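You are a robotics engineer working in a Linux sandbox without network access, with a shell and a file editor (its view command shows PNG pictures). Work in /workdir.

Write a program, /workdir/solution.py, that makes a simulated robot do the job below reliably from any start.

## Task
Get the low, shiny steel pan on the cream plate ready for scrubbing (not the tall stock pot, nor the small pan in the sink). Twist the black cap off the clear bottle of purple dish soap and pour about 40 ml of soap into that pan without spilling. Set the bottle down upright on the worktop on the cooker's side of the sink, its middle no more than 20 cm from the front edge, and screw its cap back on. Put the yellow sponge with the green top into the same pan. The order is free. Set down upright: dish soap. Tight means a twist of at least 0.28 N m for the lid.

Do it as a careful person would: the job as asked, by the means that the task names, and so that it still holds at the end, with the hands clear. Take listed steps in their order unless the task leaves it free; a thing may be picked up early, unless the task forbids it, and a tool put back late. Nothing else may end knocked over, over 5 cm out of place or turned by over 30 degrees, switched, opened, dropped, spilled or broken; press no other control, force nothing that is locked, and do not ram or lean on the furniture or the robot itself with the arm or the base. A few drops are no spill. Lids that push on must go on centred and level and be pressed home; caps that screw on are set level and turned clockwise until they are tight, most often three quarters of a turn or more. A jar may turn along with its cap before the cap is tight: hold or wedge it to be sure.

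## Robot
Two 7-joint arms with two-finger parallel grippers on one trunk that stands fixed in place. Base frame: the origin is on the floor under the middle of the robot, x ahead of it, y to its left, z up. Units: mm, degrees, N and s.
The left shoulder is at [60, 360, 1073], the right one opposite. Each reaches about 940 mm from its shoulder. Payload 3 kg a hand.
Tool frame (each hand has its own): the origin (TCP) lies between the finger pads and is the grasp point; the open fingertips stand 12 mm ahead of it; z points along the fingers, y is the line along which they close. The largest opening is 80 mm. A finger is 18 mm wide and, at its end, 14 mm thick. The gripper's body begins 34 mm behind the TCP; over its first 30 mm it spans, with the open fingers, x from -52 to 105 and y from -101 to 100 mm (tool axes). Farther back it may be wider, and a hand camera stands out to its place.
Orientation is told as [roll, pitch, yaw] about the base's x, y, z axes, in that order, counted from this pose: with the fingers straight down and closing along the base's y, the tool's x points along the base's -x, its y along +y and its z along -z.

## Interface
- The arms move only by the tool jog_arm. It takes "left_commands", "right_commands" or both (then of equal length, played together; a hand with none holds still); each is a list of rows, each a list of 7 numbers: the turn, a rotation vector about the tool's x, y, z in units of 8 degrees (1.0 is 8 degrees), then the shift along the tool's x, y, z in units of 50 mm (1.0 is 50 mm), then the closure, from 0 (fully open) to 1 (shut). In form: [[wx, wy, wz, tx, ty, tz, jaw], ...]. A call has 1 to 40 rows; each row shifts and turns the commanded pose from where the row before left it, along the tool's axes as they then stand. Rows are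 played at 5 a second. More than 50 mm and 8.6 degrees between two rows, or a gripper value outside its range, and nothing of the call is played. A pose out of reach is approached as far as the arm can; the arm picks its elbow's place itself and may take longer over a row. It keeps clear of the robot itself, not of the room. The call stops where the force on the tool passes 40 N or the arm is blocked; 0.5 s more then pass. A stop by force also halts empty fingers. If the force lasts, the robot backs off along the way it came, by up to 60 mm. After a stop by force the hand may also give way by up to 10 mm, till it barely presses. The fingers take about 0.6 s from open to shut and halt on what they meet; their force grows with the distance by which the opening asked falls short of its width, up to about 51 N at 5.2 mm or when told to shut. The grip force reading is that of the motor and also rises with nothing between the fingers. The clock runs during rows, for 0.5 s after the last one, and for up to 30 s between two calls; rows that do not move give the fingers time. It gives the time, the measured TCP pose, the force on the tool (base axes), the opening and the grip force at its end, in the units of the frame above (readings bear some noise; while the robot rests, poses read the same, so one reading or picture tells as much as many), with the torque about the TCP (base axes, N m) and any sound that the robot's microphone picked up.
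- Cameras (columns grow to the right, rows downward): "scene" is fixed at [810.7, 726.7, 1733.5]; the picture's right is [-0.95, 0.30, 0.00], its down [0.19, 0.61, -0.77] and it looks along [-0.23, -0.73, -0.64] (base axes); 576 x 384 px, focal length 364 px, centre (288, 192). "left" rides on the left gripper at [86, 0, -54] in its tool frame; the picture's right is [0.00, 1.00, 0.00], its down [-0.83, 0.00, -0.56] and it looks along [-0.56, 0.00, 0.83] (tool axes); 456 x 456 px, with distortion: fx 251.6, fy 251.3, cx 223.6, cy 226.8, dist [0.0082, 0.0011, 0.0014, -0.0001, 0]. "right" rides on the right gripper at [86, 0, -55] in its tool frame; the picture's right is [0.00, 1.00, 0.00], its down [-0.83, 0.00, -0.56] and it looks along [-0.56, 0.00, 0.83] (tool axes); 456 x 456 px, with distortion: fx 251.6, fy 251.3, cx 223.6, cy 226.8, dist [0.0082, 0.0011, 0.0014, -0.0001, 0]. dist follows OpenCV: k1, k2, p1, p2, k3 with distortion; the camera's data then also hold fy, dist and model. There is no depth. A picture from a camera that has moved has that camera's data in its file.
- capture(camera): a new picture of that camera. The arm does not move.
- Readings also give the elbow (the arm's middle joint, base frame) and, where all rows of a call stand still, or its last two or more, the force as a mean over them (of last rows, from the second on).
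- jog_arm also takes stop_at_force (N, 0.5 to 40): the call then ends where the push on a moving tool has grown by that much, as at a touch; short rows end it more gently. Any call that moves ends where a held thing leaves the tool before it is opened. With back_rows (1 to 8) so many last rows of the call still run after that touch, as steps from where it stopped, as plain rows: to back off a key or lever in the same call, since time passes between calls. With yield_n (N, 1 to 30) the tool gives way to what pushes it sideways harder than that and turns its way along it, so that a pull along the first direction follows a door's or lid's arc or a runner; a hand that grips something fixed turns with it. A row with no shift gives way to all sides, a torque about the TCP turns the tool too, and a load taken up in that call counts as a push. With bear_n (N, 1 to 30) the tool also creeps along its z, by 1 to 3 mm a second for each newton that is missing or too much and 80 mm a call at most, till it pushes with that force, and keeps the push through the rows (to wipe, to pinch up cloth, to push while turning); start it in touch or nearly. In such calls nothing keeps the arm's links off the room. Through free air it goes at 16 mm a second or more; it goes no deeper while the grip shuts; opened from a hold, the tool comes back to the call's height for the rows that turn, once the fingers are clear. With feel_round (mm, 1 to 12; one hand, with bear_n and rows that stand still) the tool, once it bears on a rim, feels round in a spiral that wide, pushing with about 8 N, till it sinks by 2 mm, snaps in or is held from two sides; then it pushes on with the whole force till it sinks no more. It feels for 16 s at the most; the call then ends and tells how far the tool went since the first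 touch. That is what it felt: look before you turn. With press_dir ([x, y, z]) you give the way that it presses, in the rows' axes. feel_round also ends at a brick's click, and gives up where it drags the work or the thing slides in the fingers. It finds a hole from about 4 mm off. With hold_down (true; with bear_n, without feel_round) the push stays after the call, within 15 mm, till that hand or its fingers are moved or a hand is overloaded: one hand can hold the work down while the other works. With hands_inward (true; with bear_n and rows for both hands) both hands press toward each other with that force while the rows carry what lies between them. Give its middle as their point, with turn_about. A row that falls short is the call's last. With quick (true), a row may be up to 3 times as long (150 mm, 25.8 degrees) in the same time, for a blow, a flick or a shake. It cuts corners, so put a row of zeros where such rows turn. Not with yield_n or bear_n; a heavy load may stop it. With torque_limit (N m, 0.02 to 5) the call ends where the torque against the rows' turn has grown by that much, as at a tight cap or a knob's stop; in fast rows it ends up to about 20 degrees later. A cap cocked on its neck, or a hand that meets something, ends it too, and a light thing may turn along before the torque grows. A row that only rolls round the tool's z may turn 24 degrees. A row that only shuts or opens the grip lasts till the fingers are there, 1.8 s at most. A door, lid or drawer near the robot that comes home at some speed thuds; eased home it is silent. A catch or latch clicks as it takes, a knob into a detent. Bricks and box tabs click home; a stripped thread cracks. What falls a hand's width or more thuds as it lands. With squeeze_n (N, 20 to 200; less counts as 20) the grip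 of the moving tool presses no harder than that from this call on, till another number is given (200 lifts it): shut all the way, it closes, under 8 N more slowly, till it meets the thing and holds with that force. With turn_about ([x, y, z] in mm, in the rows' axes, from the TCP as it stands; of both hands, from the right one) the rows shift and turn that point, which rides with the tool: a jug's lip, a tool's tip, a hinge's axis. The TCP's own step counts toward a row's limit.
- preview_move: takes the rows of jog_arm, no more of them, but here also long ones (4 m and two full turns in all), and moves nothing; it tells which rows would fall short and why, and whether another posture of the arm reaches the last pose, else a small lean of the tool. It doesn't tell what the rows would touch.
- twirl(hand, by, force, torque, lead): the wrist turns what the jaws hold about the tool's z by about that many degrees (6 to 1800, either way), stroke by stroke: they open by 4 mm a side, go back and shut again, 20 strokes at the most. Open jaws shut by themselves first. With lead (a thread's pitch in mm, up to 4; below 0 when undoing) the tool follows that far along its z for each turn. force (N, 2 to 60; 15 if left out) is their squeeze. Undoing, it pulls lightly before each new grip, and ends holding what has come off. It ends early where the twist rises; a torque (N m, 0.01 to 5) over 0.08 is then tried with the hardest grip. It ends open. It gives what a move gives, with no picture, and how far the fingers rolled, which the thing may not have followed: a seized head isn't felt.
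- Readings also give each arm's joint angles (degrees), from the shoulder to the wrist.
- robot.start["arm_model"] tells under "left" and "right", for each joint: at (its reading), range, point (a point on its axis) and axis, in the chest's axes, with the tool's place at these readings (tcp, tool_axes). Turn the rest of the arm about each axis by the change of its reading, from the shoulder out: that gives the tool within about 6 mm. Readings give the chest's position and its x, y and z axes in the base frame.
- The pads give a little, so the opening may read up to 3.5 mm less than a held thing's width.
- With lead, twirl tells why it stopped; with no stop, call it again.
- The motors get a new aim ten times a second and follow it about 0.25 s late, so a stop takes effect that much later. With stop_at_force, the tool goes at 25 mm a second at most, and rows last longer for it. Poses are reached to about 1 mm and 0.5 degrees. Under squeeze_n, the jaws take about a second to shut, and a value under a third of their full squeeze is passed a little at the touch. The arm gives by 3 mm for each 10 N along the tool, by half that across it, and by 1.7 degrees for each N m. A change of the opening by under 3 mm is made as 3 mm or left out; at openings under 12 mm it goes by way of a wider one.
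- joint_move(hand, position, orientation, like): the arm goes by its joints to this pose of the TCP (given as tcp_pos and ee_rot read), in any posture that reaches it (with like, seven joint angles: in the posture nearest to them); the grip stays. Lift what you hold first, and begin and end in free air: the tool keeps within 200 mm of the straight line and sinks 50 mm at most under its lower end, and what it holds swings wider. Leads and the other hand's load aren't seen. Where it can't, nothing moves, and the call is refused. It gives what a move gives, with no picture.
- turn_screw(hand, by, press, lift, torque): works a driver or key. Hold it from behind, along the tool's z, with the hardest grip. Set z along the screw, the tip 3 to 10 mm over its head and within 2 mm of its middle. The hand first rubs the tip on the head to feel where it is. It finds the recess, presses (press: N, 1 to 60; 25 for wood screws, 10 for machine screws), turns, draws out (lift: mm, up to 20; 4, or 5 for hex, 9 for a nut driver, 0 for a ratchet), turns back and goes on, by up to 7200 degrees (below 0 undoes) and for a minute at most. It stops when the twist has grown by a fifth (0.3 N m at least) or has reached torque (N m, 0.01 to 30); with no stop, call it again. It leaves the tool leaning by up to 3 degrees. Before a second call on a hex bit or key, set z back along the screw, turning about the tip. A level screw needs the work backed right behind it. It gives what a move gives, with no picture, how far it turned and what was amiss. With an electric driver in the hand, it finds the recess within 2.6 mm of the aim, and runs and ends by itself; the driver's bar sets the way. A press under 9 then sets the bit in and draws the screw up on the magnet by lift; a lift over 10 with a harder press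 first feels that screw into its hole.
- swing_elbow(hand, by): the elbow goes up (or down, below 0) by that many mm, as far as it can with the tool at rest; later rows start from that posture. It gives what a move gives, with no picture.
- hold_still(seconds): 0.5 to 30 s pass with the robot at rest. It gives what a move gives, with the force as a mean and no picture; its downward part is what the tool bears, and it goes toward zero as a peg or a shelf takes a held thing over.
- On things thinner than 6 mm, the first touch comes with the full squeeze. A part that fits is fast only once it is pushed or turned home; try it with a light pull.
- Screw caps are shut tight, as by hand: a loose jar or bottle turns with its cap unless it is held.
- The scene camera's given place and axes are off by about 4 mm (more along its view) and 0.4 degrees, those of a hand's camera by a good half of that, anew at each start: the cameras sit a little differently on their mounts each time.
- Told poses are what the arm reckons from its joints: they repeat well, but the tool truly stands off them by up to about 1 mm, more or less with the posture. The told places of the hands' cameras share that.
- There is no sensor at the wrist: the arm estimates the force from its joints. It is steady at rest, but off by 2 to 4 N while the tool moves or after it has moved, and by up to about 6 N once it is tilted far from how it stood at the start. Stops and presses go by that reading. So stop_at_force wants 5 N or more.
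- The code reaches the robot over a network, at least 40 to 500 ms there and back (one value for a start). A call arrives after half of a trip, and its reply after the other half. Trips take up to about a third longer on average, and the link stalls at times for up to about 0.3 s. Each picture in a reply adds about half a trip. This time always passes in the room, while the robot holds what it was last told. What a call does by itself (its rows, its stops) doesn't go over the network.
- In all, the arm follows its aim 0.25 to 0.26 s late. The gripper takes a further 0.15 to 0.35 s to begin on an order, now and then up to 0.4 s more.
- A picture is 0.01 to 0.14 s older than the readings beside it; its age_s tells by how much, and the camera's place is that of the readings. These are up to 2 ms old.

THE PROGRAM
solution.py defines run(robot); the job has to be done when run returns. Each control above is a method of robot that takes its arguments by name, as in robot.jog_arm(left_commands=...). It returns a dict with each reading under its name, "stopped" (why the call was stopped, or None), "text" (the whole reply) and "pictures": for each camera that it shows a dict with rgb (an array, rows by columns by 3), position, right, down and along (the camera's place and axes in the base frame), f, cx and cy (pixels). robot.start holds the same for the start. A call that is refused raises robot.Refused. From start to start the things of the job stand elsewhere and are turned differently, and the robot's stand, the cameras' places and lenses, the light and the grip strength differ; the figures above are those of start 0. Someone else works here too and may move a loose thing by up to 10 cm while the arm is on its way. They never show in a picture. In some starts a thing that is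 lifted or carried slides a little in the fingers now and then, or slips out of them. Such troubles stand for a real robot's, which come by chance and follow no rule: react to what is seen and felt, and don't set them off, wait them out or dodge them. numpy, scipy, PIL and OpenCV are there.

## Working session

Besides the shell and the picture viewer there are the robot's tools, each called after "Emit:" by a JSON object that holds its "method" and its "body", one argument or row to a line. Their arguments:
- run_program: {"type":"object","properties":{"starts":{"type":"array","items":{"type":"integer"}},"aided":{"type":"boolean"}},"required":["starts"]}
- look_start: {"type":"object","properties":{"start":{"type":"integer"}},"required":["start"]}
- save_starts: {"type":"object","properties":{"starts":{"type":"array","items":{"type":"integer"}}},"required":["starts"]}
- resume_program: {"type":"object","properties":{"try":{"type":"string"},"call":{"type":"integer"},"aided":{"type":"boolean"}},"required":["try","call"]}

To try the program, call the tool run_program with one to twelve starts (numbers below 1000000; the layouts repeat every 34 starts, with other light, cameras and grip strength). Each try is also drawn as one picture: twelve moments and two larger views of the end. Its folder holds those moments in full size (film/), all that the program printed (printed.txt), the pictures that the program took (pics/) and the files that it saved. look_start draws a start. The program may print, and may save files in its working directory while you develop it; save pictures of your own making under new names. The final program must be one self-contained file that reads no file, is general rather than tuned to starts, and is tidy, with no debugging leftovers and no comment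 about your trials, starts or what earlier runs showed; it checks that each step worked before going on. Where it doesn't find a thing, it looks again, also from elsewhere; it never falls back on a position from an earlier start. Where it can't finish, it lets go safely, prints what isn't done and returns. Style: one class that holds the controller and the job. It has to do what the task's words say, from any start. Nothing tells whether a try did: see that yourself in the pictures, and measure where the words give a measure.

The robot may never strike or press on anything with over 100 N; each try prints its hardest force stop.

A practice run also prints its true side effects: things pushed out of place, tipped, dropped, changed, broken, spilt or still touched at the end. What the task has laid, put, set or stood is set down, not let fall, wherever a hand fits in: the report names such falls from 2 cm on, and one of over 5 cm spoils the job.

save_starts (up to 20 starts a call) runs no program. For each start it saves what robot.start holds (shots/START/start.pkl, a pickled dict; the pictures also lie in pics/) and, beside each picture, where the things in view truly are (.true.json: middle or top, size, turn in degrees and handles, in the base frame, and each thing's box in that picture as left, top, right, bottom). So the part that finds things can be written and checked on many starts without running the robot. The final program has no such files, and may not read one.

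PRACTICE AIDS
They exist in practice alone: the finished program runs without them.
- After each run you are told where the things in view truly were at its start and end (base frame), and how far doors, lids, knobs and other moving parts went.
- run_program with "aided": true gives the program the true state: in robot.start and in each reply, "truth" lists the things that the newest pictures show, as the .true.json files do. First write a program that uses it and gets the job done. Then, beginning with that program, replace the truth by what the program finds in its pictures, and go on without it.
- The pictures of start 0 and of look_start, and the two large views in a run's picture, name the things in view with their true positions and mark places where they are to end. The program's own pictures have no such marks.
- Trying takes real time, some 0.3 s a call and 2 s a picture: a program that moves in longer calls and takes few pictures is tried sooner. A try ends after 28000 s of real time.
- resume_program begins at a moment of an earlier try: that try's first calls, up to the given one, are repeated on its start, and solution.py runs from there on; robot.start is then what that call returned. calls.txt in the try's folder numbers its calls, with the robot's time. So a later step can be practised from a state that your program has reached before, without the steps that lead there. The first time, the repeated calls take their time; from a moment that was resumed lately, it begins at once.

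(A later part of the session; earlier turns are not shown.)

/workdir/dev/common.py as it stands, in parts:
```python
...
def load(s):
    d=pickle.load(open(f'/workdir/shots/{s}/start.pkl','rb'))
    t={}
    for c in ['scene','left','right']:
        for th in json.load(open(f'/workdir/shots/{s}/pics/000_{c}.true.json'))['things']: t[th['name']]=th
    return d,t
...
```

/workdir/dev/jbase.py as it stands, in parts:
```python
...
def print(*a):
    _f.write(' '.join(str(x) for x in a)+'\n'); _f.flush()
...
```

Emit:
{"method": "run_program", "body": {
  "starts": [210003,213217,216431,219649,222871,226093,229312,232534,235759,238977,242191,245413]
}}

```text
start 210003: the program ran to its end; ended at 289 s after 127 calls; force stops 0; side effects: none; picture: runs/059_start210003/film.png
truly, at the start (base frame, mm): dish soap bottle middle [580.0, -130.0, 1051.0], turned -90.0 degrees; steel pan middle [795.0, 87.0, 956.0], turned -90.0 degrees; sink bench top [560.0, 130.0, 900.0], turned -90.0 degrees; sponge middle [498.0, 174.0, 916.0]; lid middle [580.0, -130.0, 1189.0], turned -90.0 degrees
truly, at the end (base frame, mm): dish soap bottle middle [536.0, -134.0, 1051.0], turned -75.0 degrees; steel pan middle [795.0, 87.0, 956.0], turned -90.0 degrees; sink bench top [560.0, 130.0, 900.0], turned -90.0 degrees; sponge middle [779.0, 92.0, 930.0]; lid middle [536.0, -134.0, 1190.0], turned -162.0 degrees; spoon middle [625.0, 40.0, 904.0], turned -70.0 degrees; stock pot middle [810.0, 378.0, 1047.0], turned -46.0 degrees; dinner plate middle [793.0, 84.0, 912.0], turned -90.0 degrees; dinner plate middle [795.0, 352.0, 919.0], turned -90.0 degrees; dinner plate middle [795.0, 352.0, 912.0], turned -90.0 degrees
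truly, parts that move: cold tap turns from 0 (shut) to 90 (open) degrees: 0 at the start, 0 to 0 on the way, 0 at the end; tap spout turns from -70 (shut) to 70 (open) degrees: 22 at the start, 22 to 22 on the way, 22 at the end; sink window lock turns from 0 (shut) to 90 (open) degrees: 0 at the start, 0 to 0 on the way, 0 at the end; pot cupboard door turns from 0 (shut) to 100 (open) degrees: 0 at the start, 0 to 0 on the way, 0 at the end
Poured 38 ml.

start 213217: the program ran to its end; ended at 346 s after 150 calls; force stops 0; side effects: none; picture: runs/059_start213217/film.png
truly, at the start (base frame, mm): dish soap bottle middle [661.0, -173.0, 1051.0], turned -101.0 degrees; steel pan middle [895.0, 37.0, 956.0], turned -90.0 degrees; sink bench top [660.0, 80.0, 900.0], turned -90.0 degrees; sponge middle [601.0, 45.0, 916.0]; lid middle [661.0, -173.0, 1189.0], turned -101.0 degrees
truly, at the end (base frame, mm): dish soap bottle middle [630.0, -187.0, 1051.0], turned -76.0 degrees; steel pan middle [895.0, 37.0, 956.0], turned -90.0 degrees; sink bench top [660.0, 80.0, 900.0], turned -90.0 degrees; sponge middle [880.0, 36.0, 930.0]; lid middle [630.0, -187.0, 1189.0], turned -164.0 degrees; spoon middle [725.0, -10.0, 904.0], turned -70.0 degrees; stock pot middle [910.0, 328.0, 1047.0], turned -46.0 degrees; dinner plate middle [893.0, 34.0, 912.0], turned -90.0 degrees; dinner plate middle [895.0, 302.0, 919.0], turned -90.0 degrees; dinner plate middle [895.0, 302.0, 912.0], turned -90.0 degrees
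truly, parts that move: cold tap turns from 0 (shut) to 90 (open) degrees: 0 at the start, 0 to 0 on the way, 0 at the end; tap spout turns from -70 (shut) to 70 (open) degrees: 22 at the start, 22 to 22 on the way, 22 at the end; sink window lock turns from 0 (shut) to 90 (open) degrees: 0 at the start, 0 to 0 on the way, 0 at the end
Poured 39 ml.

start 216431: the program ran to its end; ended at 439 s after 183 calls; force stops 1, the hardest at 40 N; side effects: none; picture: runs/059_start216431/film.png
truly, at the start (base frame, mm): dish soap bottle middle [630.0, -130.0, 1051.0], turned -90.0 degrees; steel pan middle [845.0, 87.0, 956.0], turned -90.0 degrees; sink bench top [610.0, 130.0, 900.0], turned -90.0 degrees; sponge middle [549.0, 43.0, 916.0]; lid middle [630.0, -130.0, 1189.0], turned -90.0 degrees
truly, at the end (base frame, mm): dish soap bottle middle [586.0, -134.0, 1051.0], turned -75.0 degrees; steel pan middle [845.0, 87.0, 956.0], turned -90.0 degrees; sink bench top [610.0, 130.0, 900.0], turned -90.0 degrees; sponge middle [829.0, 91.0, 930.0]; lid middle [586.0, -134.0, 1190.0], turned -155.0 degrees; spoon middle [675.0, 40.0, 904.0], turned -70.0 degrees; stock pot middle [860.0, 378.0, 1047.0], turned -46.0 degrees; dinner plate middle [843.0, 84.0, 912.0], turned -90.0 degrees; dinner plate middle [845.0, 352.0, 919.0], turned -90.0 degrees; dinner plate middle [845.0, 352.0, 912.0], turned -90.0 degrees
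truly, parts that move: cold tap turns from 0 (shut) to 90 (open) degrees: 0 at the start, 0 to 0 on the way, 0 at the end
Poured 40 ml.

start 219649: the program ran to its end; ended at 258 s after 122 calls; force stops 0; side effects: sponge was let fall 2 cm into its place; picture: runs/059_start219649/film.png
truly, at the start (base frame, mm): dish soap bottle middle [680.0, -130.0, 1051.0], turned -90.0 degrees; steel pan middle [895.0, 87.0, 956.0], turned -90.0 degrees; sink bench top [660.0, 130.0, 900.0], turned -90.0 degrees; sponge middle [589.0, 117.0, 916.0]; lid middle [680.0, -130.0, 1189.0], turned -90.0 degrees
truly, at the end (base frame, mm): dish soap bottle middle [634.0, -133.0, 1051.0], turned -71.0 degrees; steel pan middle [895.0, 87.0, 956.0], turned -90.0 degrees; sink bench top [660.0, 130.0, 900.0], turned -90.0 degrees; sponge middle [877.0, 91.0, 930.0]; lid middle [634.0, -133.0, 1190.0], turned -155.0 degrees; spoon middle [725.0, 40.0, 904.0], turned -70.0 degrees; stock pot middle [910.0, 378.0, 1047.0], turned -46.0 degrees; dinner plate middle [893.0, 84.0, 912.0], turned -90.0 degrees; dinner plate middle [895.0, 352.0, 919.0], turned -90.0 degrees; dinner plate middle [895.0, 352.0, 912.0], turned -90.0 degrees
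truly, parts that move: cold tap turns from 0 (shut) to 90 (open) degrees: 0 at the start, 0 to 0 on the way, 0 at the end
Poured 38 ml.

start 222871: the program ran to its end; ended at 292 s after 124 calls; force stops 0; side effects: none; picture: runs/059_start222871/film.png
truly, at the start (base frame, mm): dish soap bottle middle [622.0, -126.0, 1051.0], turned 69.0 degrees; steel pan middle [845.0, 87.0, 956.0], turned -90.0 degrees; sink bench top [610.0, 130.0, 900.0], turned -90.0 degrees; sponge middle [563.0, 147.0, 916.0]; lid middle [622.0, -126.0, 1189.0], turned 69.0 degrees
truly, at the end (base frame, mm): dish soap bottle middle [592.0, -132.0, 1051.0], turned 107.0 degrees; steel pan middle [845.0, 87.0, 956.0], turned -90.0 degrees; sink bench top [610.0, 130.0, 900.0], turned -90.0 degrees; sponge middle [829.0, 89.0, 930.0]; lid middle [592.0, -132.0, 1189.0], turned 17.0 degrees; spoon middle [675.0, 40.0, 904.0], turned -70.0 degrees; stock pot middle [860.0, 378.0, 1047.0], turned -46.0 degrees; dinner plate middle [843.0, 84.0, 912.0], turned -90.0 degrees; dinner plate middle [845.0, 352.0, 919.0], turned -90.0 degrees; dinner plate middle [845.0, 352.0, 912.0], turned -90.0 degrees
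truly, parts that move: cold tap turns from 0 (shut) to 90 (open) degrees: 0 at the start, 0 to 0 on the way, 0 at the end; tap spout turns from -70 (shut) to 70 (open) degrees: 22 at the start, 22 to 22 on the way, 22 at the end; sink window lock turns from 0 (shut) to 90 (open) degrees: 0 at the start, 0 to 0 on the way, 0 at the end
Poured 39 ml.

start 226093: the program ran to its end; ended at 463 s after 214 calls; force stops 0; side effects: sponge was let fall 2 cm into its place; picture: runs/059_start226093/film.png
truly, at the start (base frame, mm): dish soap bottle middle [561.0, -179.0, 1051.0], turned -66.0 degrees; steel pan middle [795.0, 37.0, 956.0], turned -90.0 degrees; sink bench top [560.0, 80.0, 900.0], turned -90.0 degrees; sponge middle [492.0, 131.0, 916.0]; lid middle [561.0, -179.0, 1189.0], turned -66.0 degrees
truly, at the end (base frame, mm): dish soap bottle middle [534.0, -186.0, 1051.0], turned -74.0 degrees; steel pan middle [795.0, 37.0, 956.0], turned -90.0 degrees; sink bench top [560.0, 80.0, 900.0], turned -90.0 degrees; sponge middle [785.0, 44.0, 931.0]; lid middle [534.0, -186.0, 1190.0], turned -170.0 degrees; spoon middle [625.0, -10.0, 904.0], turned -70.0 degrees; stock pot middle [810.0, 328.0, 1047.0], turned -46.0 degrees; dinner plate middle [793.0, 34.0, 912.0], turned -90.0 degrees; dinner plate middle [795.0, 302.0, 919.0], turned -90.0 degrees; dinner plate middle [795.0, 302.0, 912.0], turned -90.0 degrees
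truly, parts that move: cold tap turns from 0 (shut) to 90 (open) degrees: 0 at the start, 0 to 0 on the way, 0 at the end
Poured 40 ml.

start 229312: the program ran to its end; ended at 260 s after 125 calls; force stops 0; side effects: none; picture: runs/059_start229312/film.png
truly, at the start (base frame, mm): dish soap bottle middle [630.0, -230.0, 1051.0], turned -90.0 degrees; steel pan middle [845.0, -13.0, 956.0], turned -90.0 degrees; sink bench top [610.0, 30.0, 900.0], turned -90.0 degrees; sponge middle [546.0, 290.0, 916.0]; lid middle [630.0, -230.0, 1189.0], turned -90.0 degrees
truly, at the end (base frame, mm): dish soap bottle middle [587.0, -230.0, 1051.0], turned -78.0 degrees; steel pan middle [845.0, -13.0, 956.0], turned -90.0 degrees; sink bench top [610.0, 30.0, 900.0], turned -90.0 degrees; sponge middle [832.0, -11.0, 930.0]; lid middle [587.0, -230.0, 1190.0], turned -165.0 degrees; stock pot middle [860.0, 278.0, 1047.0], turned -46.0 degrees; spoon middle [675.0, -60.0, 904.0], turned -70.0 degrees; dinner plate middle [843.0, -16.0, 912.0], turned -90.0 degrees; dinner plate middle [845.0, 252.0, 919.0], turned -90.0 degrees; dinner plate middle [845.0, 252.0, 912.0], turned -90.0 degrees
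truly, parts that move: cold tap turns from 0 (shut) to 90 (open) degrees: 0 at the start, 0 to 0 on the way, 0 at the end; tap spout turns from -70 (shut) to 70 (open) degrees: 22 at the start, 22 to 22 on the way, 22 at the end; sink window lock turns from 0 (shut) to 90 (open) degrees: 0 at the start, 0 to 0 on the way, 0 at the end
Poured 41 ml.

start 232534: the program ran to its end; ended at 258 s after 122 calls; force stops 0; side effects: none; picture: runs/059_start232534/film.png
truly, at the start (base frame, mm): dish soap bottle middle [580.0, -230.0, 1051.0], turned -90.0 degrees; steel pan middle [795.0, -13.0, 956.0], turned -90.0 degrees; sink bench top [560.0, 30.0, 900.0], turned -90.0 degrees; sponge middle [506.0, 16.0, 916.0]; lid middle [580.0, -230.0, 1189.0], turned -90.0 degrees
truly, at the end (base frame, mm): dish soap bottle middle [542.0, -237.0, 1051.0], turned -75.0 degrees; steel pan middle [795.0, -13.0, 956.0], turned -90.0 degrees; sink bench top [560.0, 30.0, 900.0], turned -90.0 degrees; sponge middle [781.0, -7.0, 931.0]; lid middle [542.0, -237.0, 1190.0], turned -158.0 degrees; stock pot middle [810.0, 278.0, 1047.0], turned -46.0 degrees; spoon middle [625.0, -60.0, 904.0], turned -70.0 degrees; dinner plate middle [793.0, -16.0, 912.0], turned -90.0 degrees; dinner plate middle [795.0, 252.0, 919.0], turned -90.0 degrees; dinner plate middle [795.0, 252.0, 912.0], turned -90.0 degrees
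truly, parts that move: cold tap turns from 0 (shut) to 90 (open) degrees: 0 at the start, 0 to 0 on the way, 0 at the end; tap spout turns from -70 (shut) to 70 (open) degrees: 22 at the start, 22 to 22 on the way, 22 at the end; sink window lock turns from 0 (shut) to 90 (open) degrees: 0 at the start, 0 to 0 on the way, 0 at the end
Poured 37 ml.

start 235759: the program ran to its end; ended at 286 s after 125 calls; force stops 0; side effects: sponge was let fall 2 cm into its place; picture: runs/059_start235759/film.png
truly, at the start (base frame, mm): dish soap bottle middle [661.0, -173.0, 1051.0], turned -101.0 degrees; steel pan middle [895.0, 37.0, 956.0], turned -90.0 degrees; sink bench top [660.0, 80.0, 900.0], turned -90.0 degrees; sponge middle [601.0, 45.0, 916.0]; lid middle [661.0, -173.0, 1189.0], turned -101.0 degrees
truly, at the end (base frame, mm): dish soap bottle middle [632.0, -181.0, 1051.0], turned -76.0 degrees; steel pan middle [895.0, 37.0, 956.0], turned -90.0 degrees; sink bench top [660.0, 80.0, 900.0], turned -90.0 degrees; sponge middle [886.0, 40.0, 931.0]; lid middle [632.0, -181.0, 1189.0], turned -165.0 degrees; spoon middle [725.0, -10.0, 904.0], turned -70.0 degrees; stock pot middle [910.0, 328.0, 1047.0], turned -46.0 degrees; dinner plate middle [893.0, 34.0, 912.0], turned -90.0 degrees; dinner plate middle [895.0, 302.0, 919.0], turned -90.0 degrees; dinner plate middle [895.0, 302.0, 912.0], turned -90.0 degrees
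truly, parts that move: cold tap turns from 0 (shut) to 90 (open) degrees: 0 at the start, 0 to 0 on the way, 0 at the end; tap spout turns from -70 (shut) to 70 (open) degrees: 22 at the start, 22 to 22 on the way, 22 at the end; sink window lock turns from 0 (shut) to 90 (open) degrees: 0 at the start, 0 to 0 on the way, 0 at the end
Poured 40 ml.

start 238977: the program ran to its end; ended at 308 s after 124 calls; force stops 0; side effects: none; picture: runs/059_start238977/film.png
truly, at the start (base frame, mm): dish soap bottle middle [611.0, -188.0, 1051.0], turned -15.0 degrees; steel pan middle [845.0, 37.0, 956.0], turned -90.0 degrees; sink bench top [610.0, 80.0, 900.0], turned -90.0 degrees; sponge middle [566.0, 309.0, 916.0]; lid middle [611.0, -188.0, 1189.0], turned -15.0 degrees
truly, at the end (base frame, mm): dish soap bottle middle [582.0, -182.0, 1051.0], turned -73.0 degrees; steel pan middle [845.0, 37.0, 956.0], turned -90.0 degrees; sink bench top [610.0, 80.0, 900.0], turned -90.0 degrees; sponge middle [830.0, 45.0, 931.0]; lid middle [582.0, -182.0, 1190.0], turned -159.0 degrees; spoon middle [675.0, -10.0, 904.0], turned -70.0 degrees; stock pot middle [860.0, 328.0, 1047.0], turned -46.0 degrees; dinner plate middle [843.0, 34.0, 912.0], turned -90.0 degrees; dinner plate middle [845.0, 302.0, 919.0], turned -90.0 degrees; dinner plate middle [845.0, 302.0, 912.0], turned -90.0 degrees
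truly, parts that move: cold tap turns from 0 (shut) to 90 (open) degrees: 0 at the start, 0 to 0 on the way, 0 at the end; tap spout turns from -70 (shut) to 70 (open) degrees: 22 at the start, 22 to 22 on the way, 22 at the end; sink window lock turns from 0 (shut) to 90 (open) degrees: 0 at the start, 0 to 0 on the way, 0 at the end; back right ring dial turns from 0 (shut) to 210 (open) degrees: 0 at the start, 0 to 0 on the way, 0 at the end
Poured 40 ml.

start 242191: the program ran to its end; ended at 264 s after 124 calls; force stops 0; side effects: none; picture: runs/059_start242191/film.png
truly, at the start (base frame, mm): dish soap bottle middle [680.0, -130.0, 1051.0], turned -90.0 degrees; steel pan middle [895.0, 87.0, 956.0], turned -90.0 degrees; sink bench top [660.0, 130.0, 900.0], turned -90.0 degrees; sponge middle [589.0, 117.0, 916.0]; lid middle [680.0, -130.0, 1189.0], turned -90.0 degrees
truly, at the end (base frame, mm): dish soap bottle middle [636.0, -134.0, 1051.0], turned -85.0 degrees; steel pan middle [895.0, 87.0, 956.0], turned -90.0 degrees; sink bench top [660.0, 130.0, 900.0], turned -90.0 degrees; sponge middle [879.0, 89.0, 930.0]; lid middle [636.0, -134.0, 1189.0], turned -171.0 degrees; spoon middle [725.0, 40.0, 904.0], turned -70.0 degrees; stock pot middle [910.0, 378.0, 1047.0], turned -46.0 degrees; dinner plate middle [893.0, 84.0, 912.0], turned -90.0 degrees; dinner plate middle [895.0, 352.0, 919.0], turned -90.0 degrees; dinner plate middle [895.0, 352.0, 912.0], turned -90.0 degrees
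truly, parts that move: cold tap turns from 0 (shut) to 90 (open) degrees: 0 at the start, 0 to 0 on the way, 0 at the end; tap spout turns from -70 (shut) to 70 (open) degrees: 22 at the start, 22 to 22 on the way, 22 at the end; sink window lock turns from 0 (shut) to 90 (open) degrees: 0 at the start, 0 to 0 on the way, 0 at the end
Poured 37 ml.

start 245413: the program ran to its end; ended at 302 s after 129 calls; force stops 0; side effects: none; picture: runs/059_start245413/film.png
truly, at the start (base frame, mm): dish soap bottle middle [622.0, -126.0, 1051.0], turned 69.0 degrees; steel pan middle [845.0, 87.0, 956.0], turned -90.0 degrees; sink bench top [610.0, 130.0, 900.0], turned -90.0 degrees; sponge middle [563.0, 147.0, 916.0]; lid middle [622.0, -126.0, 1189.0], turned 69.0 degrees
truly, at the end (base frame, mm): dish soap bottle middle [591.0, -137.0, 1051.0], turned 101.0 degrees; steel pan middle [845.0, 87.0, 956.0], turned -90.0 degrees; sink bench top [610.0, 130.0, 900.0], turned -90.0 degrees; sponge middle [831.0, 92.0, 930.0]; lid middle [591.0, -137.0, 1190.0], turned 8.0 degrees; spoon middle [675.0, 40.0, 904.0], turned -70.0 degrees; stock pot middle [860.0, 378.0, 1047.0], turned -46.0 degrees; dinner plate middle [843.0, 84.0, 912.0], turned -90.0 degrees; dinner plate middle [845.0, 352.0, 919.0], turned -90.0 degrees; dinner plate middle [845.0, 352.0, 912.0], turned -90.0 degrees
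truly, parts that move: cold tap turns from 0 (shut) to 90 (open) degrees: 0 at the start, 0 to 0 on the way, 0 at the end
Poured 39 ml.
```

```bash
cd /workdir; python dev/verify.py 059 2>&1 | tail -14; grep -n -i -B2 -A2 "force\|stop" runs/059_start216431/calls.txt | head -30
```

```text
tart210003 [40.9 33. ] ml 35.6 Poured 38 ml.
tart213217 [43.5 36.5 35.1] ml 38.0 Poured 39 ml.
tart216431 [52.  44.4 44.5 43.5] ml 38.5 Poured 40 ml.
tart219649 [44.8 36.5] ml 37.4 Poured 38 ml.
tart222871 [47.9 39.6] ml 37.5 Poured 39 ml.
tart226093 [46.3 47.  40.8 40.6 39.3 37.5] ml 40.2 Poured 40 ml.
tart229312 [42.7 33.8] ml 40.1 Poured 41 ml.
tart232534 [51.6 43.3] ml 37.4 Poured 37 ml.
tart235759 [57.4 48.3] ml 41.2 Poured 40 ml.
tart238977 [55.2 46.3] ml 40.3 Poured 40 ml.
tart242191 [50.8 43.1] ml 35.2 Poured 37 ml.
tart245413 [53.6 45.4] ml 37.3 Poured 39 ml.
```

View /workdir/dev/sheet.png

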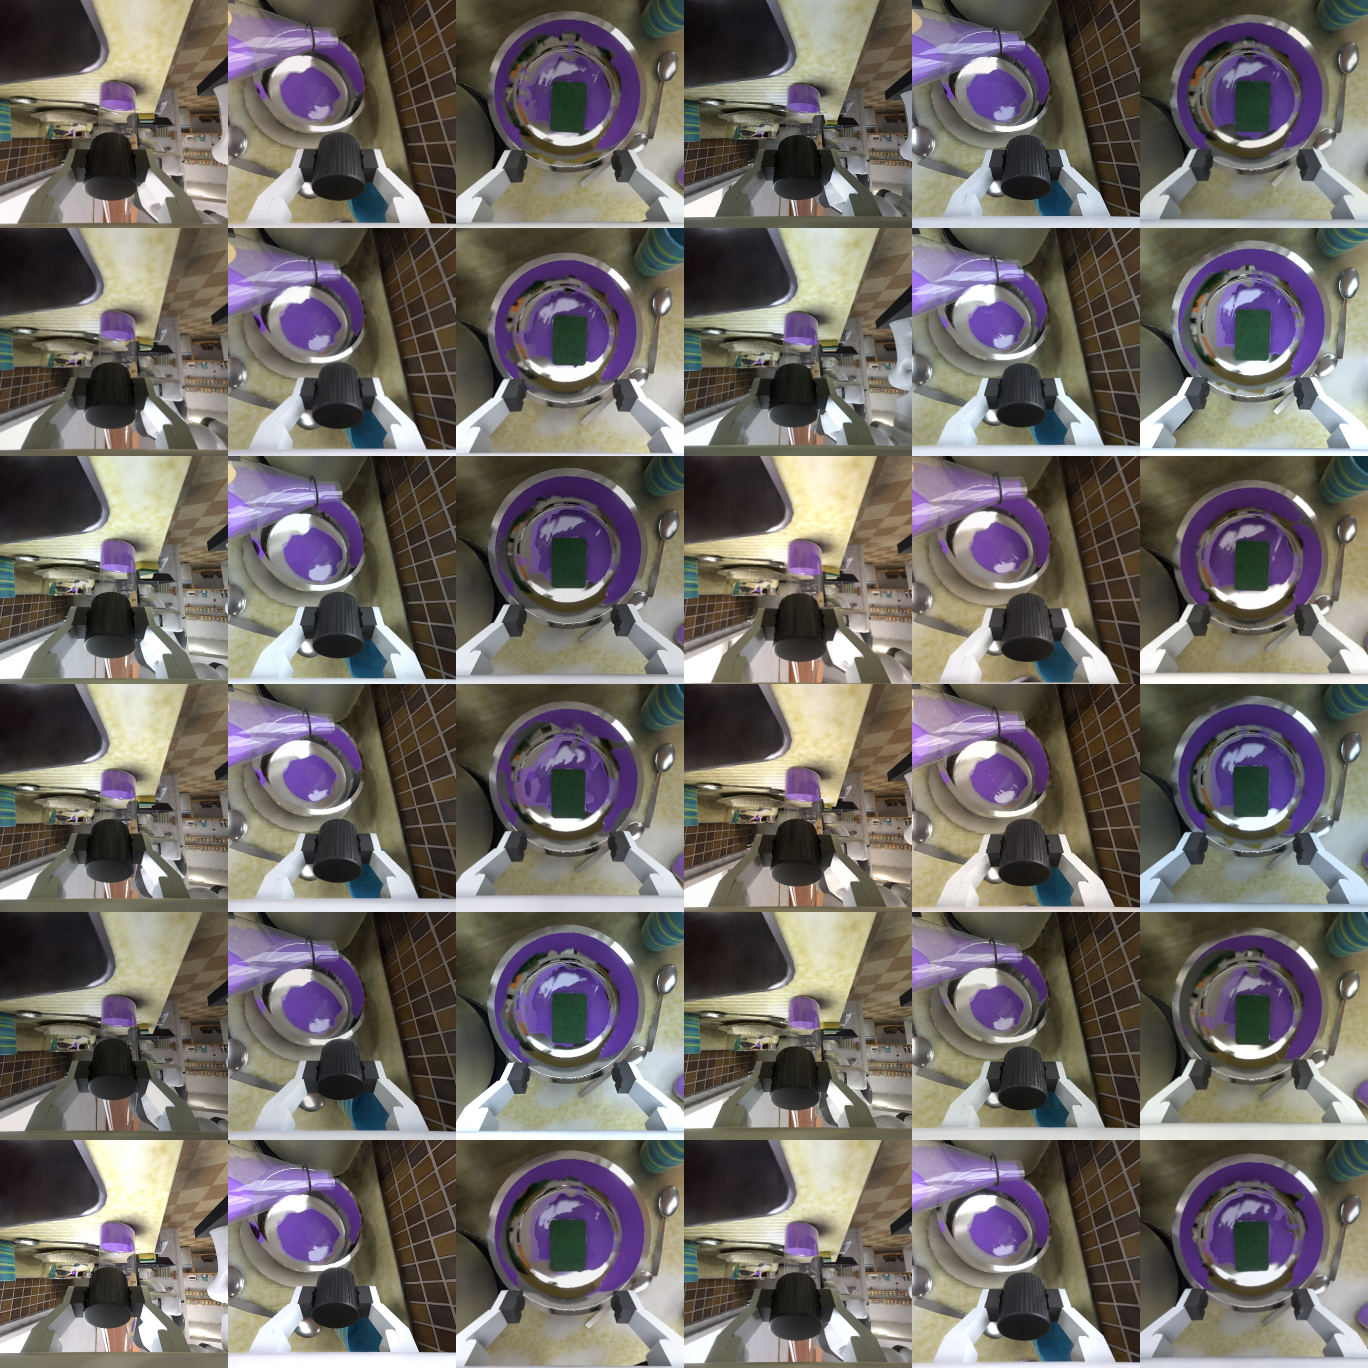

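View /workdir/runs/059_start216431/film.png

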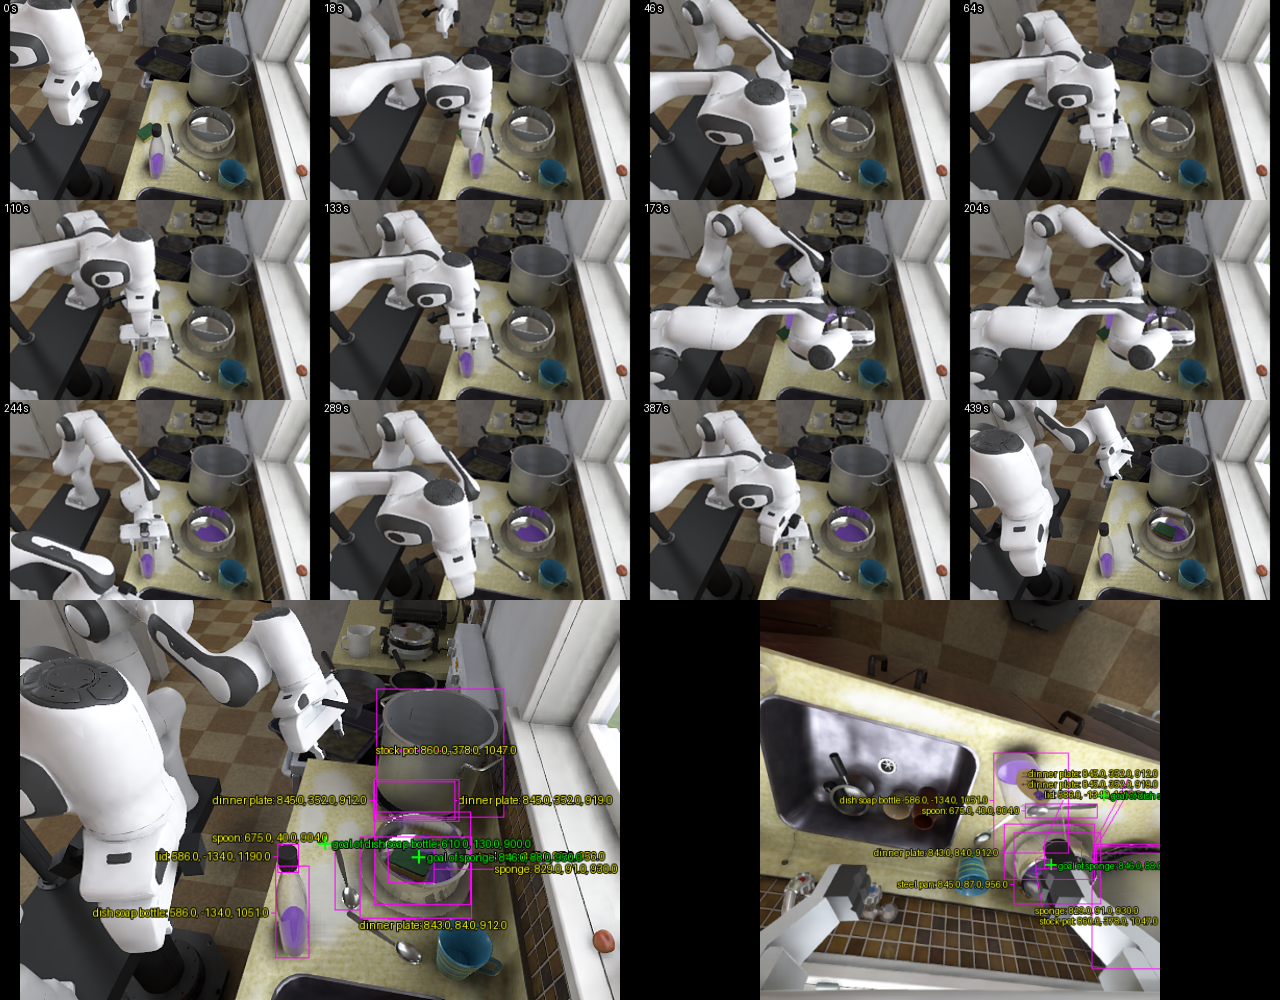

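```bash
cd /workdir && python - <<'EOF'
import json,glob
seen=set()
for f in sorted(glob.glob('shots/*/pics/*scene*.true.json')+glob.glob('shots/*/*scene*.true.json'))[:4]:
    t=json.load(open(f))
    items=t if isinstance(t,list) else t.get('things',t)
    print(f)
    for i in items:
        if any(k in str(i.get('name')) for k in ('bench','goal','soap','sink')): print('  ',i)
EOF
cat runs/059_start216431/calls.txt | tr '\n' ';'
```

```text
shots/0/pics/000_scene.true.json
   {'name': 'dish soap bottle', 'centre': [580.0, -180.0, 1051.0], 'size': [99.0, 61.0, 303.0], 'yaw': -90.0, 'tilt': 0, 'foot_top_z': [900.0, 1203.0], 'box': [261, 136, 282, 214]}
   {'name': 'sink bench', 'top': [560.0, 80.0, 900.0], 'size': [600.0, 180.0], 'yaw': -90.0}
shots/1/pics/000_scene.true.json
   {'name': 'dish soap bottle', 'centre': [622.0, -126.0, 1051.0], 'size': [99.0, 61.0, 303.0], 'yaw': 69.0, 'tilt': 0, 'foot_top_z': [900.0, 1203.0], 'box': [281, 132, 304, 204]}
   {'name': 'sink bench', 'top': [610.0, 130.0, 900.0], 'size': [600.0, 180.0], 'yaw': -90.0}
shots/10/pics/000_scene.true.json
   {'name': 'dish soap bottle', 'centre': [580.0, -130.0, 1051.0], 'size': [99.0, 61.0, 303.0], 'yaw': -90.0, 'tilt': 0, 'foot_top_z': [900.0, 1203.0], 'box': [310, 140, 337, 220]}
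   {'name': 'sink bench', 'top': [560.0, 130.0, 900.0], 'size': [600.0, 180.0], 'yaw': -90.0}
shots/11/pics/000_scene.true.json
   {'name': 'dish soap bottle', 'centre': [626.0, -149.0, 1051.0], 'size': [99.0, 61.0, 303.0], 'yaw': 86.0, 'tilt': 0, 'foot_top_z': [900.0, 1203.0], 'box': [237, 235, 279, 339]}
   {'name': 'sink bench', 'top': [610.0, 130.0, 900.0], 'size': [600.0, 180.0], 'yaw': -90.0}
1 2.5 s jog_arm;2 5.7 s jog_arm;3 7.1 s jog_arm;4 7.6 s capture;5 11.2 s jog_arm;6 11.6 s capture;7 13.5 s jog_arm;8 16.2 s jog_arm;9 18.1 s jog_arm;10 19.8 s jog_arm;11 21.6 s jog_arm;12 23.4 s jog_arm;13 24.7 s jog_arm;14 27.4 s jog_arm;15 27.9 s capture;16 31.5 s jog_arm;17 32.0 s capture;18 37.2 s jog_arm;19 37.6 s capture;20 41.6 s jog_arm;21 46.2 s joint_move;22 47.9 s jog_arm;23 49.8 s jog_arm;24 51.1 s jog_arm;25 51.5 s capture;26 53.8 s jog_arm;27 55.7 s jog_arm;28 57.8 s jog_arm;29 59.0 s jog_arm;30 59.4 s capture;31 61.6 s jog_arm;32 64.2 s jog_arm;33 95.7 s twirl;34 97.6 s jog_arm;35 103.8 s jog_arm;36 104.1 s capture;37 106.1 s jog_arm;38 106.5 s capture;39 109.1 s jog_arm;40 109.5 s capture;41 112.3 s jog_arm;42 114.3 s jog_arm;43 118.4 s jog_arm;44 119.9 s jog_arm;45 121.4 s jog_arm;46 123.0 s jog_arm;47 124.7 s jog_arm;48 126.0 s jog_arm;49 126.5 s capture;50 128.9 s jog_arm;51 131.3 s jog_arm;52 133.2 s jog_arm;53 135.3 s jog_arm;54 136.7 s jog_arm;55 137.1 s capture;56 139.2 s jog_arm;57 139.6 s capture;58 143.3 s jog_arm;59 145.0 s jog_arm;60 147.7 s jog_arm;61 153.1 s jog_arm;62 153.6 s capture;63 158.2 s jog_arm;64 158.7 s capture;65 160.8 s jog_arm;66 163.3 s hold_still;67 163.7 s capture;68 165.8 s jog_arm;69 168.2 s hold_still;70 168.6 s capture;71 170.7 s jog_arm;72 173.1 s hold_still;73 173.6 s capture;74 175.7 s jog_arm;75 178.2 s hold_still;76 178.6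 s capture;77 180.9 s jog_arm;78 183.3 s hold_still;79 183.7 s capture;80 186.0 s jog_arm;81 188.4 s hold_still;82 189.0 s capture;83 191.2 s jog_arm;84 193.7 s hold_still;85 194.0 s capture;86 196.1 s jog_arm;87 198.5 s hold_still;88 199.0 s capture;89 201.1 s jog_arm;90 203.5 s hold_still;91 204.0 s capture;92 206.2 s jog_arm;93 208.6 s hold_still;94 209.0 s capture;95 211.3 s jog_arm;96 213.7 s hold_still;97 214.1 s capture;98 215.5 s jog_arm;99 218.4 s hold_still;100 221.8 s jog_arm;101 226.9 s jog_arm;102 230.0 s jog_arm;103 234.4 s jog_arm;104 235.8 s jog_arm;105 237.9 s jog_arm;106 238.3 s capture;107 243.6 s jog_arm;108 244.2 s capture;109 248.2 s jog_arm;110 249.3 s jog_arm;111 251.4 s jog_arm;112 253.5 s jog_arm;113 253.9 s capture;114 258.2 s jog_arm;115 260.5 s jog_arm;116 261.6 s jog_arm;117 264.5 s jog_arm;118 265.9 s jog_arm;119 268.6 s jog_arm;120 269.0 s capture;121 274.2 s jog_arm;122 274.8 s capture;123 278.8 s jog_arm;124 280.8 s jog_arm;125 282.9 s jog_arm;126 284.8 s jog_arm;127 285.4 s capture;128 289.0 s jog_arm;129 290.7 s jog_arm;130 293.4 s jog_arm;131 298.9 s jog_arm;132 299.4 s capture;133 303.8 s jog_arm;134 304.2 s capture;135 306.5 s jog_arm;136 308.9 s hold_still;137 309.3 s capture;138 310.6 s jog_arm;139 313.5 s hold_still;140 316.9 s jog_arm;141 322.0 s jog_arm;142 325.2 s jog_arm;143 329.9 s jog_arm;144 331.4 s jog_arm;145 333.4 s jog_arm;146 333.9 s capture;147 339.0 s jog_arm;148 339.4 s capture;149 343.5 s jog_arm;150 344.6 s jog_arm;151 346.6 s jog_arm;152 348.5 s jog_arm;153 349.0 s capture;154 351.9 s jog_arm;155 356.0 s jog_arm;156 357.6 s jog_arm;157 358.8 s jog_arm;158 387.1 s twirl;159 388.6 s jog_arm;160 390.1 s jog_arm;161 391.9 s jog_arm;162 392.3 s capture;163 394.4 s jog_arm;164 397.9 s jog_arm;165 399.0 s jog_arm;166 400.4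 s jog_arm;167 402.5 s jog_arm;168 407.4 s joint_move;169 411.6 s jog_arm;170 412.1 s capture;171 413.6 s jog_arm;172 416.1 s jog_arm;173 417.7 s jog_arm;174 419.6 s jog_arm;175 420.1 s capture;176 425.1 s jog_arm;177 425.5 s capture;178 427.6 s jog_arm;179 431.9 s jog_arm;180 433.4 s jog_arm;181 435.6 s jog_arm;182 436.1 s capture;183 438.8 s jog_arm;
```

```bash
cd /workdir && python - <<'EOF'
import cv2,numpy as np,glob,json
fs=sorted(glob.glob('runs/059_start216431/pics/*_right.json'))
sel=[]
for f in fs:
    c=json.load(open(f));print(f[-14:],np.round(c['position']).astype(int),end=' | ')
sel=fs[7:14]+[f for f in fs if 1300<json.load(open(f))['position'][2]<1330][-5:]
ims=[]
for f in sel:
    im=cv2.imread(f[:-5]+'.png')[70:456,60:400].copy();cv2.putText(im,f[-14:-5],(4,18),0,.6,(0,255,0),2);ims.append(im)
cv2.imwrite('dev/c.png',np.vstack([np.hstack(ims[i:i+4]) for i in (0,4,8)]))
EOF
```

```text
000_right.json [ 359 -195 1398] | 005_right.json [ 590 -207 1287] | 008_right.json [ 547 -130 1286] | 019_right.json [ 562 -218 1286] | 022_right.json [ 501 -159 1286] | 025_right.json [ 534 -382  997] | 032_right.json [ 501 -158 1286] | 039_right.json [ 501 -159 1286] | 048_right.json [ 502 -159 1317] | 050_right.json [ 502 -158 1317] | 052_right.json [ 501 -158 1316] | 064_right.json [ 501 -158 1286] | 071_right.json [ 502 -158 1317] | 073_right.json [ 502 -158 1317] | 080_right.json [ 777  -48 1213] | 082_right.json [ 777  -48 1213] | 086_right.json [ 777  -48 1213] | 089_right.json [ 777  -48 1213] | 093_right.json [ 777  -48 1213] | 096_right.json [ 777  -48 1213] | 100_right.json [ 777  -48 1213] | 103_right.json [ 777  -48 1213] | 107_right.json [ 777  -48 1213] | 110_right.json [ 777  -48 1213] | 113_right.json [ 777  -48 1213] | 117_right.json [ 777  -48 1213] |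 120_right.json [ 777  -48 1213] | 131_right.json [ 502 -158 1316] | 134_right.json [ 536 -384  996] | 139_right.json [ 505 -161 1317] | 147_right.json [ 502 -159 1317] | 150_right.json [ 533 -381  997] | 155_right.json [ 501 -157 1316] | 161_right.json [ 779  -48 1213] | 163_right.json [ 779  -48 1214] | 167_right.json [ 779  -48 1214] | 177_right.json [ 502 -158 1317] | 179_right.json [ 535 -380  996] | 185_right.json [ 503 -156 1316] | 195_right.json [ 503 -157 1286] | 
```

View /workdir/dev/c.png

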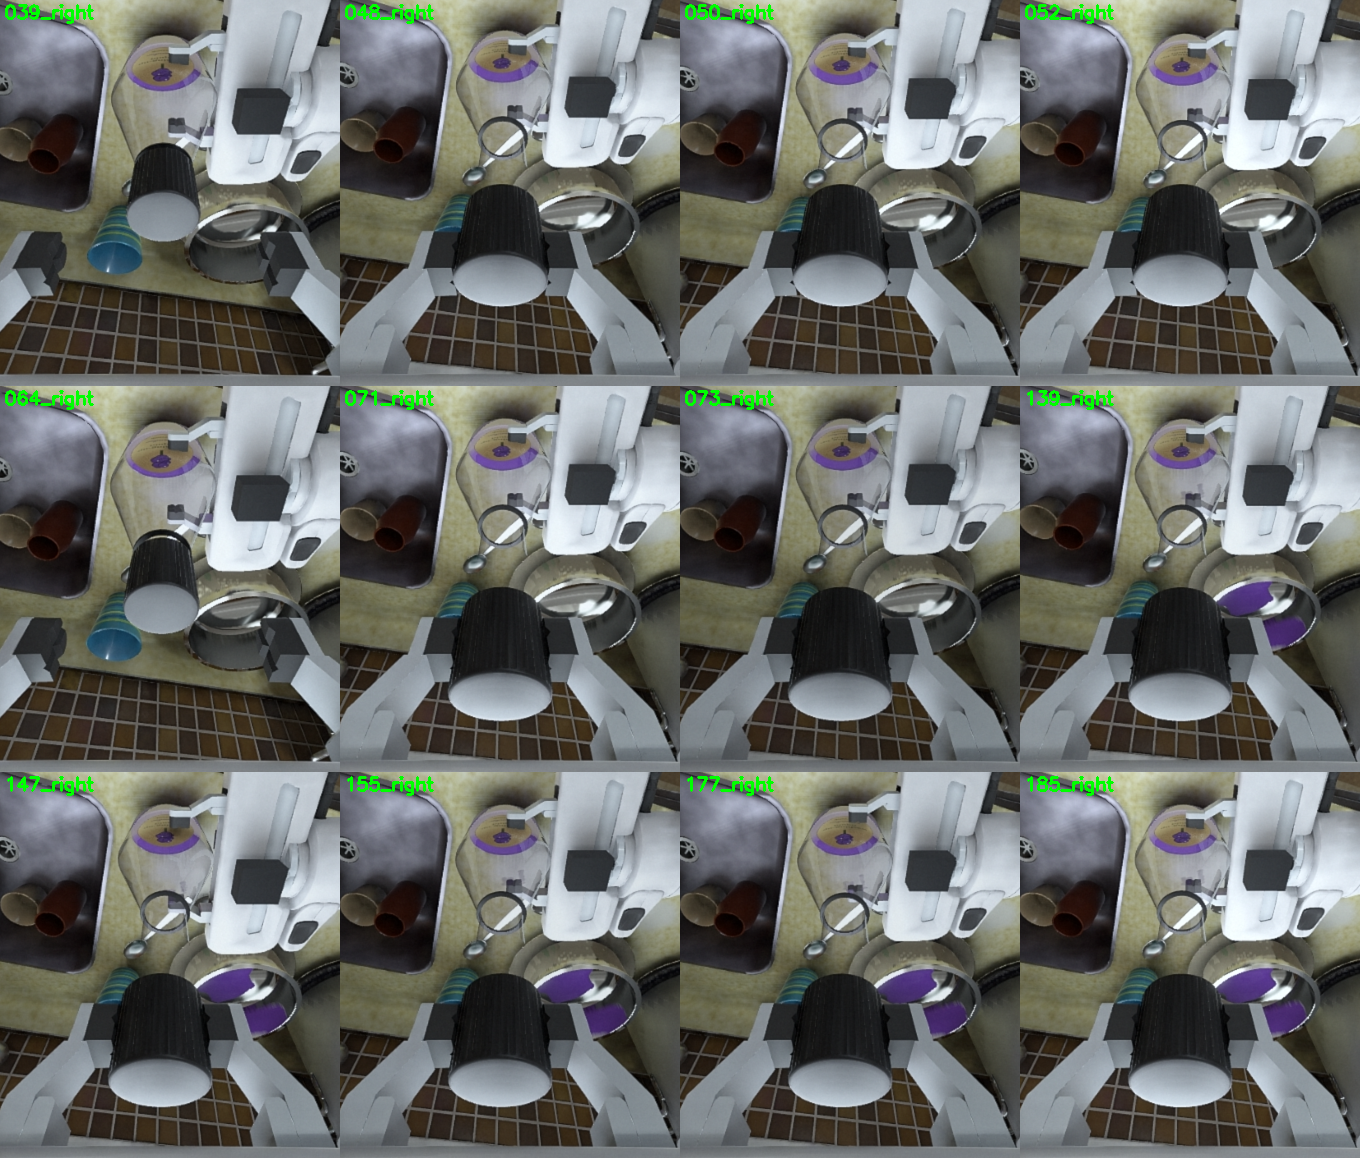

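```bash
cd /workdir && python - <<'EOF'
import glob,json,collections
for d in sorted(glob.glob('runs/0[45]*_start*')):
    if d[5:8] not in ('045','046','047','051','052','053','059'): continue
    fs=[f for f in sorted(glob.glob(d+'/pics/*.json')) if '000_' not in f and 'true' not in f]
    cs=[(f,json.load(open(f))) for f in fs]
    left=sum('left' in f for f,c in cs)
    pre=0
    for f,c in cs:
        if 'right' in f:
            if c['position'][2]<1030: break
            pre+=1
    lv=sum('right' in f and c['position'][2]<1030 for f,c in cs)
    if left!=4 or pre!=4 or d[5:8]=='059': print(d,'left',left,'pre',pre,'levels',lv)
EOF
sed -n 1,60p solution.py
```

```text
runs/046_start70006 left 4 pre 6 levels 2
runs/046_start77290 left 4 pre 6 levels 2
runs/052_start154689 left 5 pre 4 levels 2
runs/052_start170793 left 5 pre 4 levels 3
runs/059_start210003 left 4 pre 4 levels 2
runs/059_start213217 left 4 pre 4 levels 3
runs/059_start216431 left 4 pre 4 levels 4
runs/059_start219649 left 4 pre 4 levels 2
runs/059_start222871 left 4 pre 4 levels 2
runs/059_start226093 left 4 pre 4 levels 6
runs/059_start229312 left 4 pre 4 levels 2
runs/059_start232534 left 4 pre 4 levels 2
runs/059_start235759 left 4 pre 4 levels 2
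runs/059_start238977 left 4 pre 4 levels 2
runs/059_start242191 left 4 pre 4 levels 2
runs/059_start245413 left 4 pre 4 levels 2
"""Get the steel pan ready for scrubbing: dose dish soap, recap the bottle, lay the sponge in.

The right hand carries the bottle by its cap to a spot beside the sink and works the cap.
The left hand holds the bottle from the side, pours, and at the end fetches the sponge.
Things are found by fitting their outlines to the hand cameras' pictures.
Units are mm, degrees, N, s and ml, in the base frame.
"""
import warnings
from itertools import product

import cv2
import numpy as np
from scipy.ndimage import gaussian_filter1d, map_coordinates
from scipy.optimize import minimize
from scipy.spatial.transform import Rotation

UP = np.array([0.0, 0.0, 1.0])
FINGERS_DOWN = np.diag([-1.0, 1.0, -1.0])
ROLL_SENSE = {"left": -1, "right": 1}       # how a roll about the tool's z turns the last joint
LEFT_SHOULDER = np.array([60.0, 360.0, 0.0])

WORKTOP = 900.0
SEARCH_AREA = (330, 1100, -560, 640)        # x from, x to, y from, y to
PAN_FLOOR, PAN_RIM = WORKTOP + 18, WORKTOP + 101
PAN_RADIUS = 100.0
OVER_PAN = PAN_RIM + 90                     # left TCP, with the sponge clear of the rim
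PAN_EDGES = {PAN_RIM: ((100.5, 1.0), (109.5, -0.8)),    # height: (radius, rise of the light outward)
             PAN_FLOOR: ((101.5, -1.0), (88.5, 0.4))}

BOTTLE_HALF_AXES = (48.7, 29.6)             # of the oval cavity
BOTTLE_WIDTH = 59.0                         # as the jaws read it
COLLAR, CAP_MIDDLE, MOUTH = 270.0, 289.0, 303.0     # heights above the bottle's foot
CAP_RADIUS = 17.0
CAP_GRIP = CAP_MIDDLE + 2                   # right TCP above the foot, holding the shut cap
CAP_SUNK = 8.0                              # a cap that has slid further in the fingers is poorly held
BOTTLE_YAW = -75.0                          # of its long axis, which the left hand comes along
CAP_YAW = BOTTLE_YAW + 90
GRIP_HEIGHT, GRIP_SETBACK = 148.0, 16.0     # left TCP above the foot and short of the axis
THREAD_LEAD, CAP_TORQUE = 4.0, 0.42
SPONGE_COLOURS = {"green": 0.15, "yellow": 0.42}
SPONGE_PINCH = 42.0                         # the jaws' opening on the 60 mm wide foam

ENOUGH = 37.0                               # of the 40 ml asked; the last dip goes a little over
ML_PER_MM = np.pi * BOTTLE_HALF_AXES[0] * BOTTLE_HALF_AXES[1] / 1000
PUDDLE_DEPTH = 2.3                          # the soap lies on steel at least so thick
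DIP_REST = 10.0                             # between dips the bottle rests so far short of running out
DIP_YIELD = 0.105                           # ml a dip for each mm that the bottle was filled, once it runs
BRIM_LEVELS, BRIM_TILTS = (24, 41, 51.5, 75), (98, 96, 94, 90)  # tilt at which a fill runs out


def heading(yaw):
    return np.array([np.cos(np.radians(yaw)), np.sin(np.radians(yaw)), 0.0])


def turn(axis, angle):
    return Rotation.from_rotvec(np.multiply(axis, angle), degrees=True).as_matrix()


def hand_axes(yaw, lean=0.0, roll=0.0):
    """Fingers down and leaning toward the heading yaw, the camera on the other side; then rolled."""
```

```bash
cd /workdir && python - <<'EOF'
import glob,json,cv2,numpy as np
rows=[]
for d,h,n in (('052_start154689','left',5),('052_start170793','left',5),('046_start70006','right',6),('046_start77290','right',6)):
    fs=[f for f in sorted(glob.glob(f'runs/{d}/pics/*_{h}.png')) if '000_' not in f][:n]
    t=[cv2.resize(cv2.imread(f),(228,228),interpolation=cv2.INTER_AREA) for f in fs]
    t+= [0*t[0]]*(6-len(t));rows.append(np.hstack(t))
    print(d,[np.round(json.load(open(f[:-4]+'.json'))['position']).astype(int).tolist() for f in fs])
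cv2.imwrite('dev/c.png',np.vstack(rows))
EOF
```

```text
052_start154689 [[385, 189, 1414], [485, 30, 1028], [484, 33, 1030], [930, 26, 1182], [895, 40, 1179]]
052_start170793 [[622, 322, 1028], [622, 323, 1026], [616, 327, 1031], [885, 75, 1180], [852, 90, 1177]]
046_start70006 [[543, -258, 1286], [492, -186, 1286], [517, -269, 1287], [456, -205, 1286], [516, -267, 1287], [455, -206, 1286]]
046_start77290 [[538, -305, 1286], [496, -226, 1286], [517, -318, 1287], [471, -254, 1286], [516, -320, 1286], [455, -266, 1286]]
```

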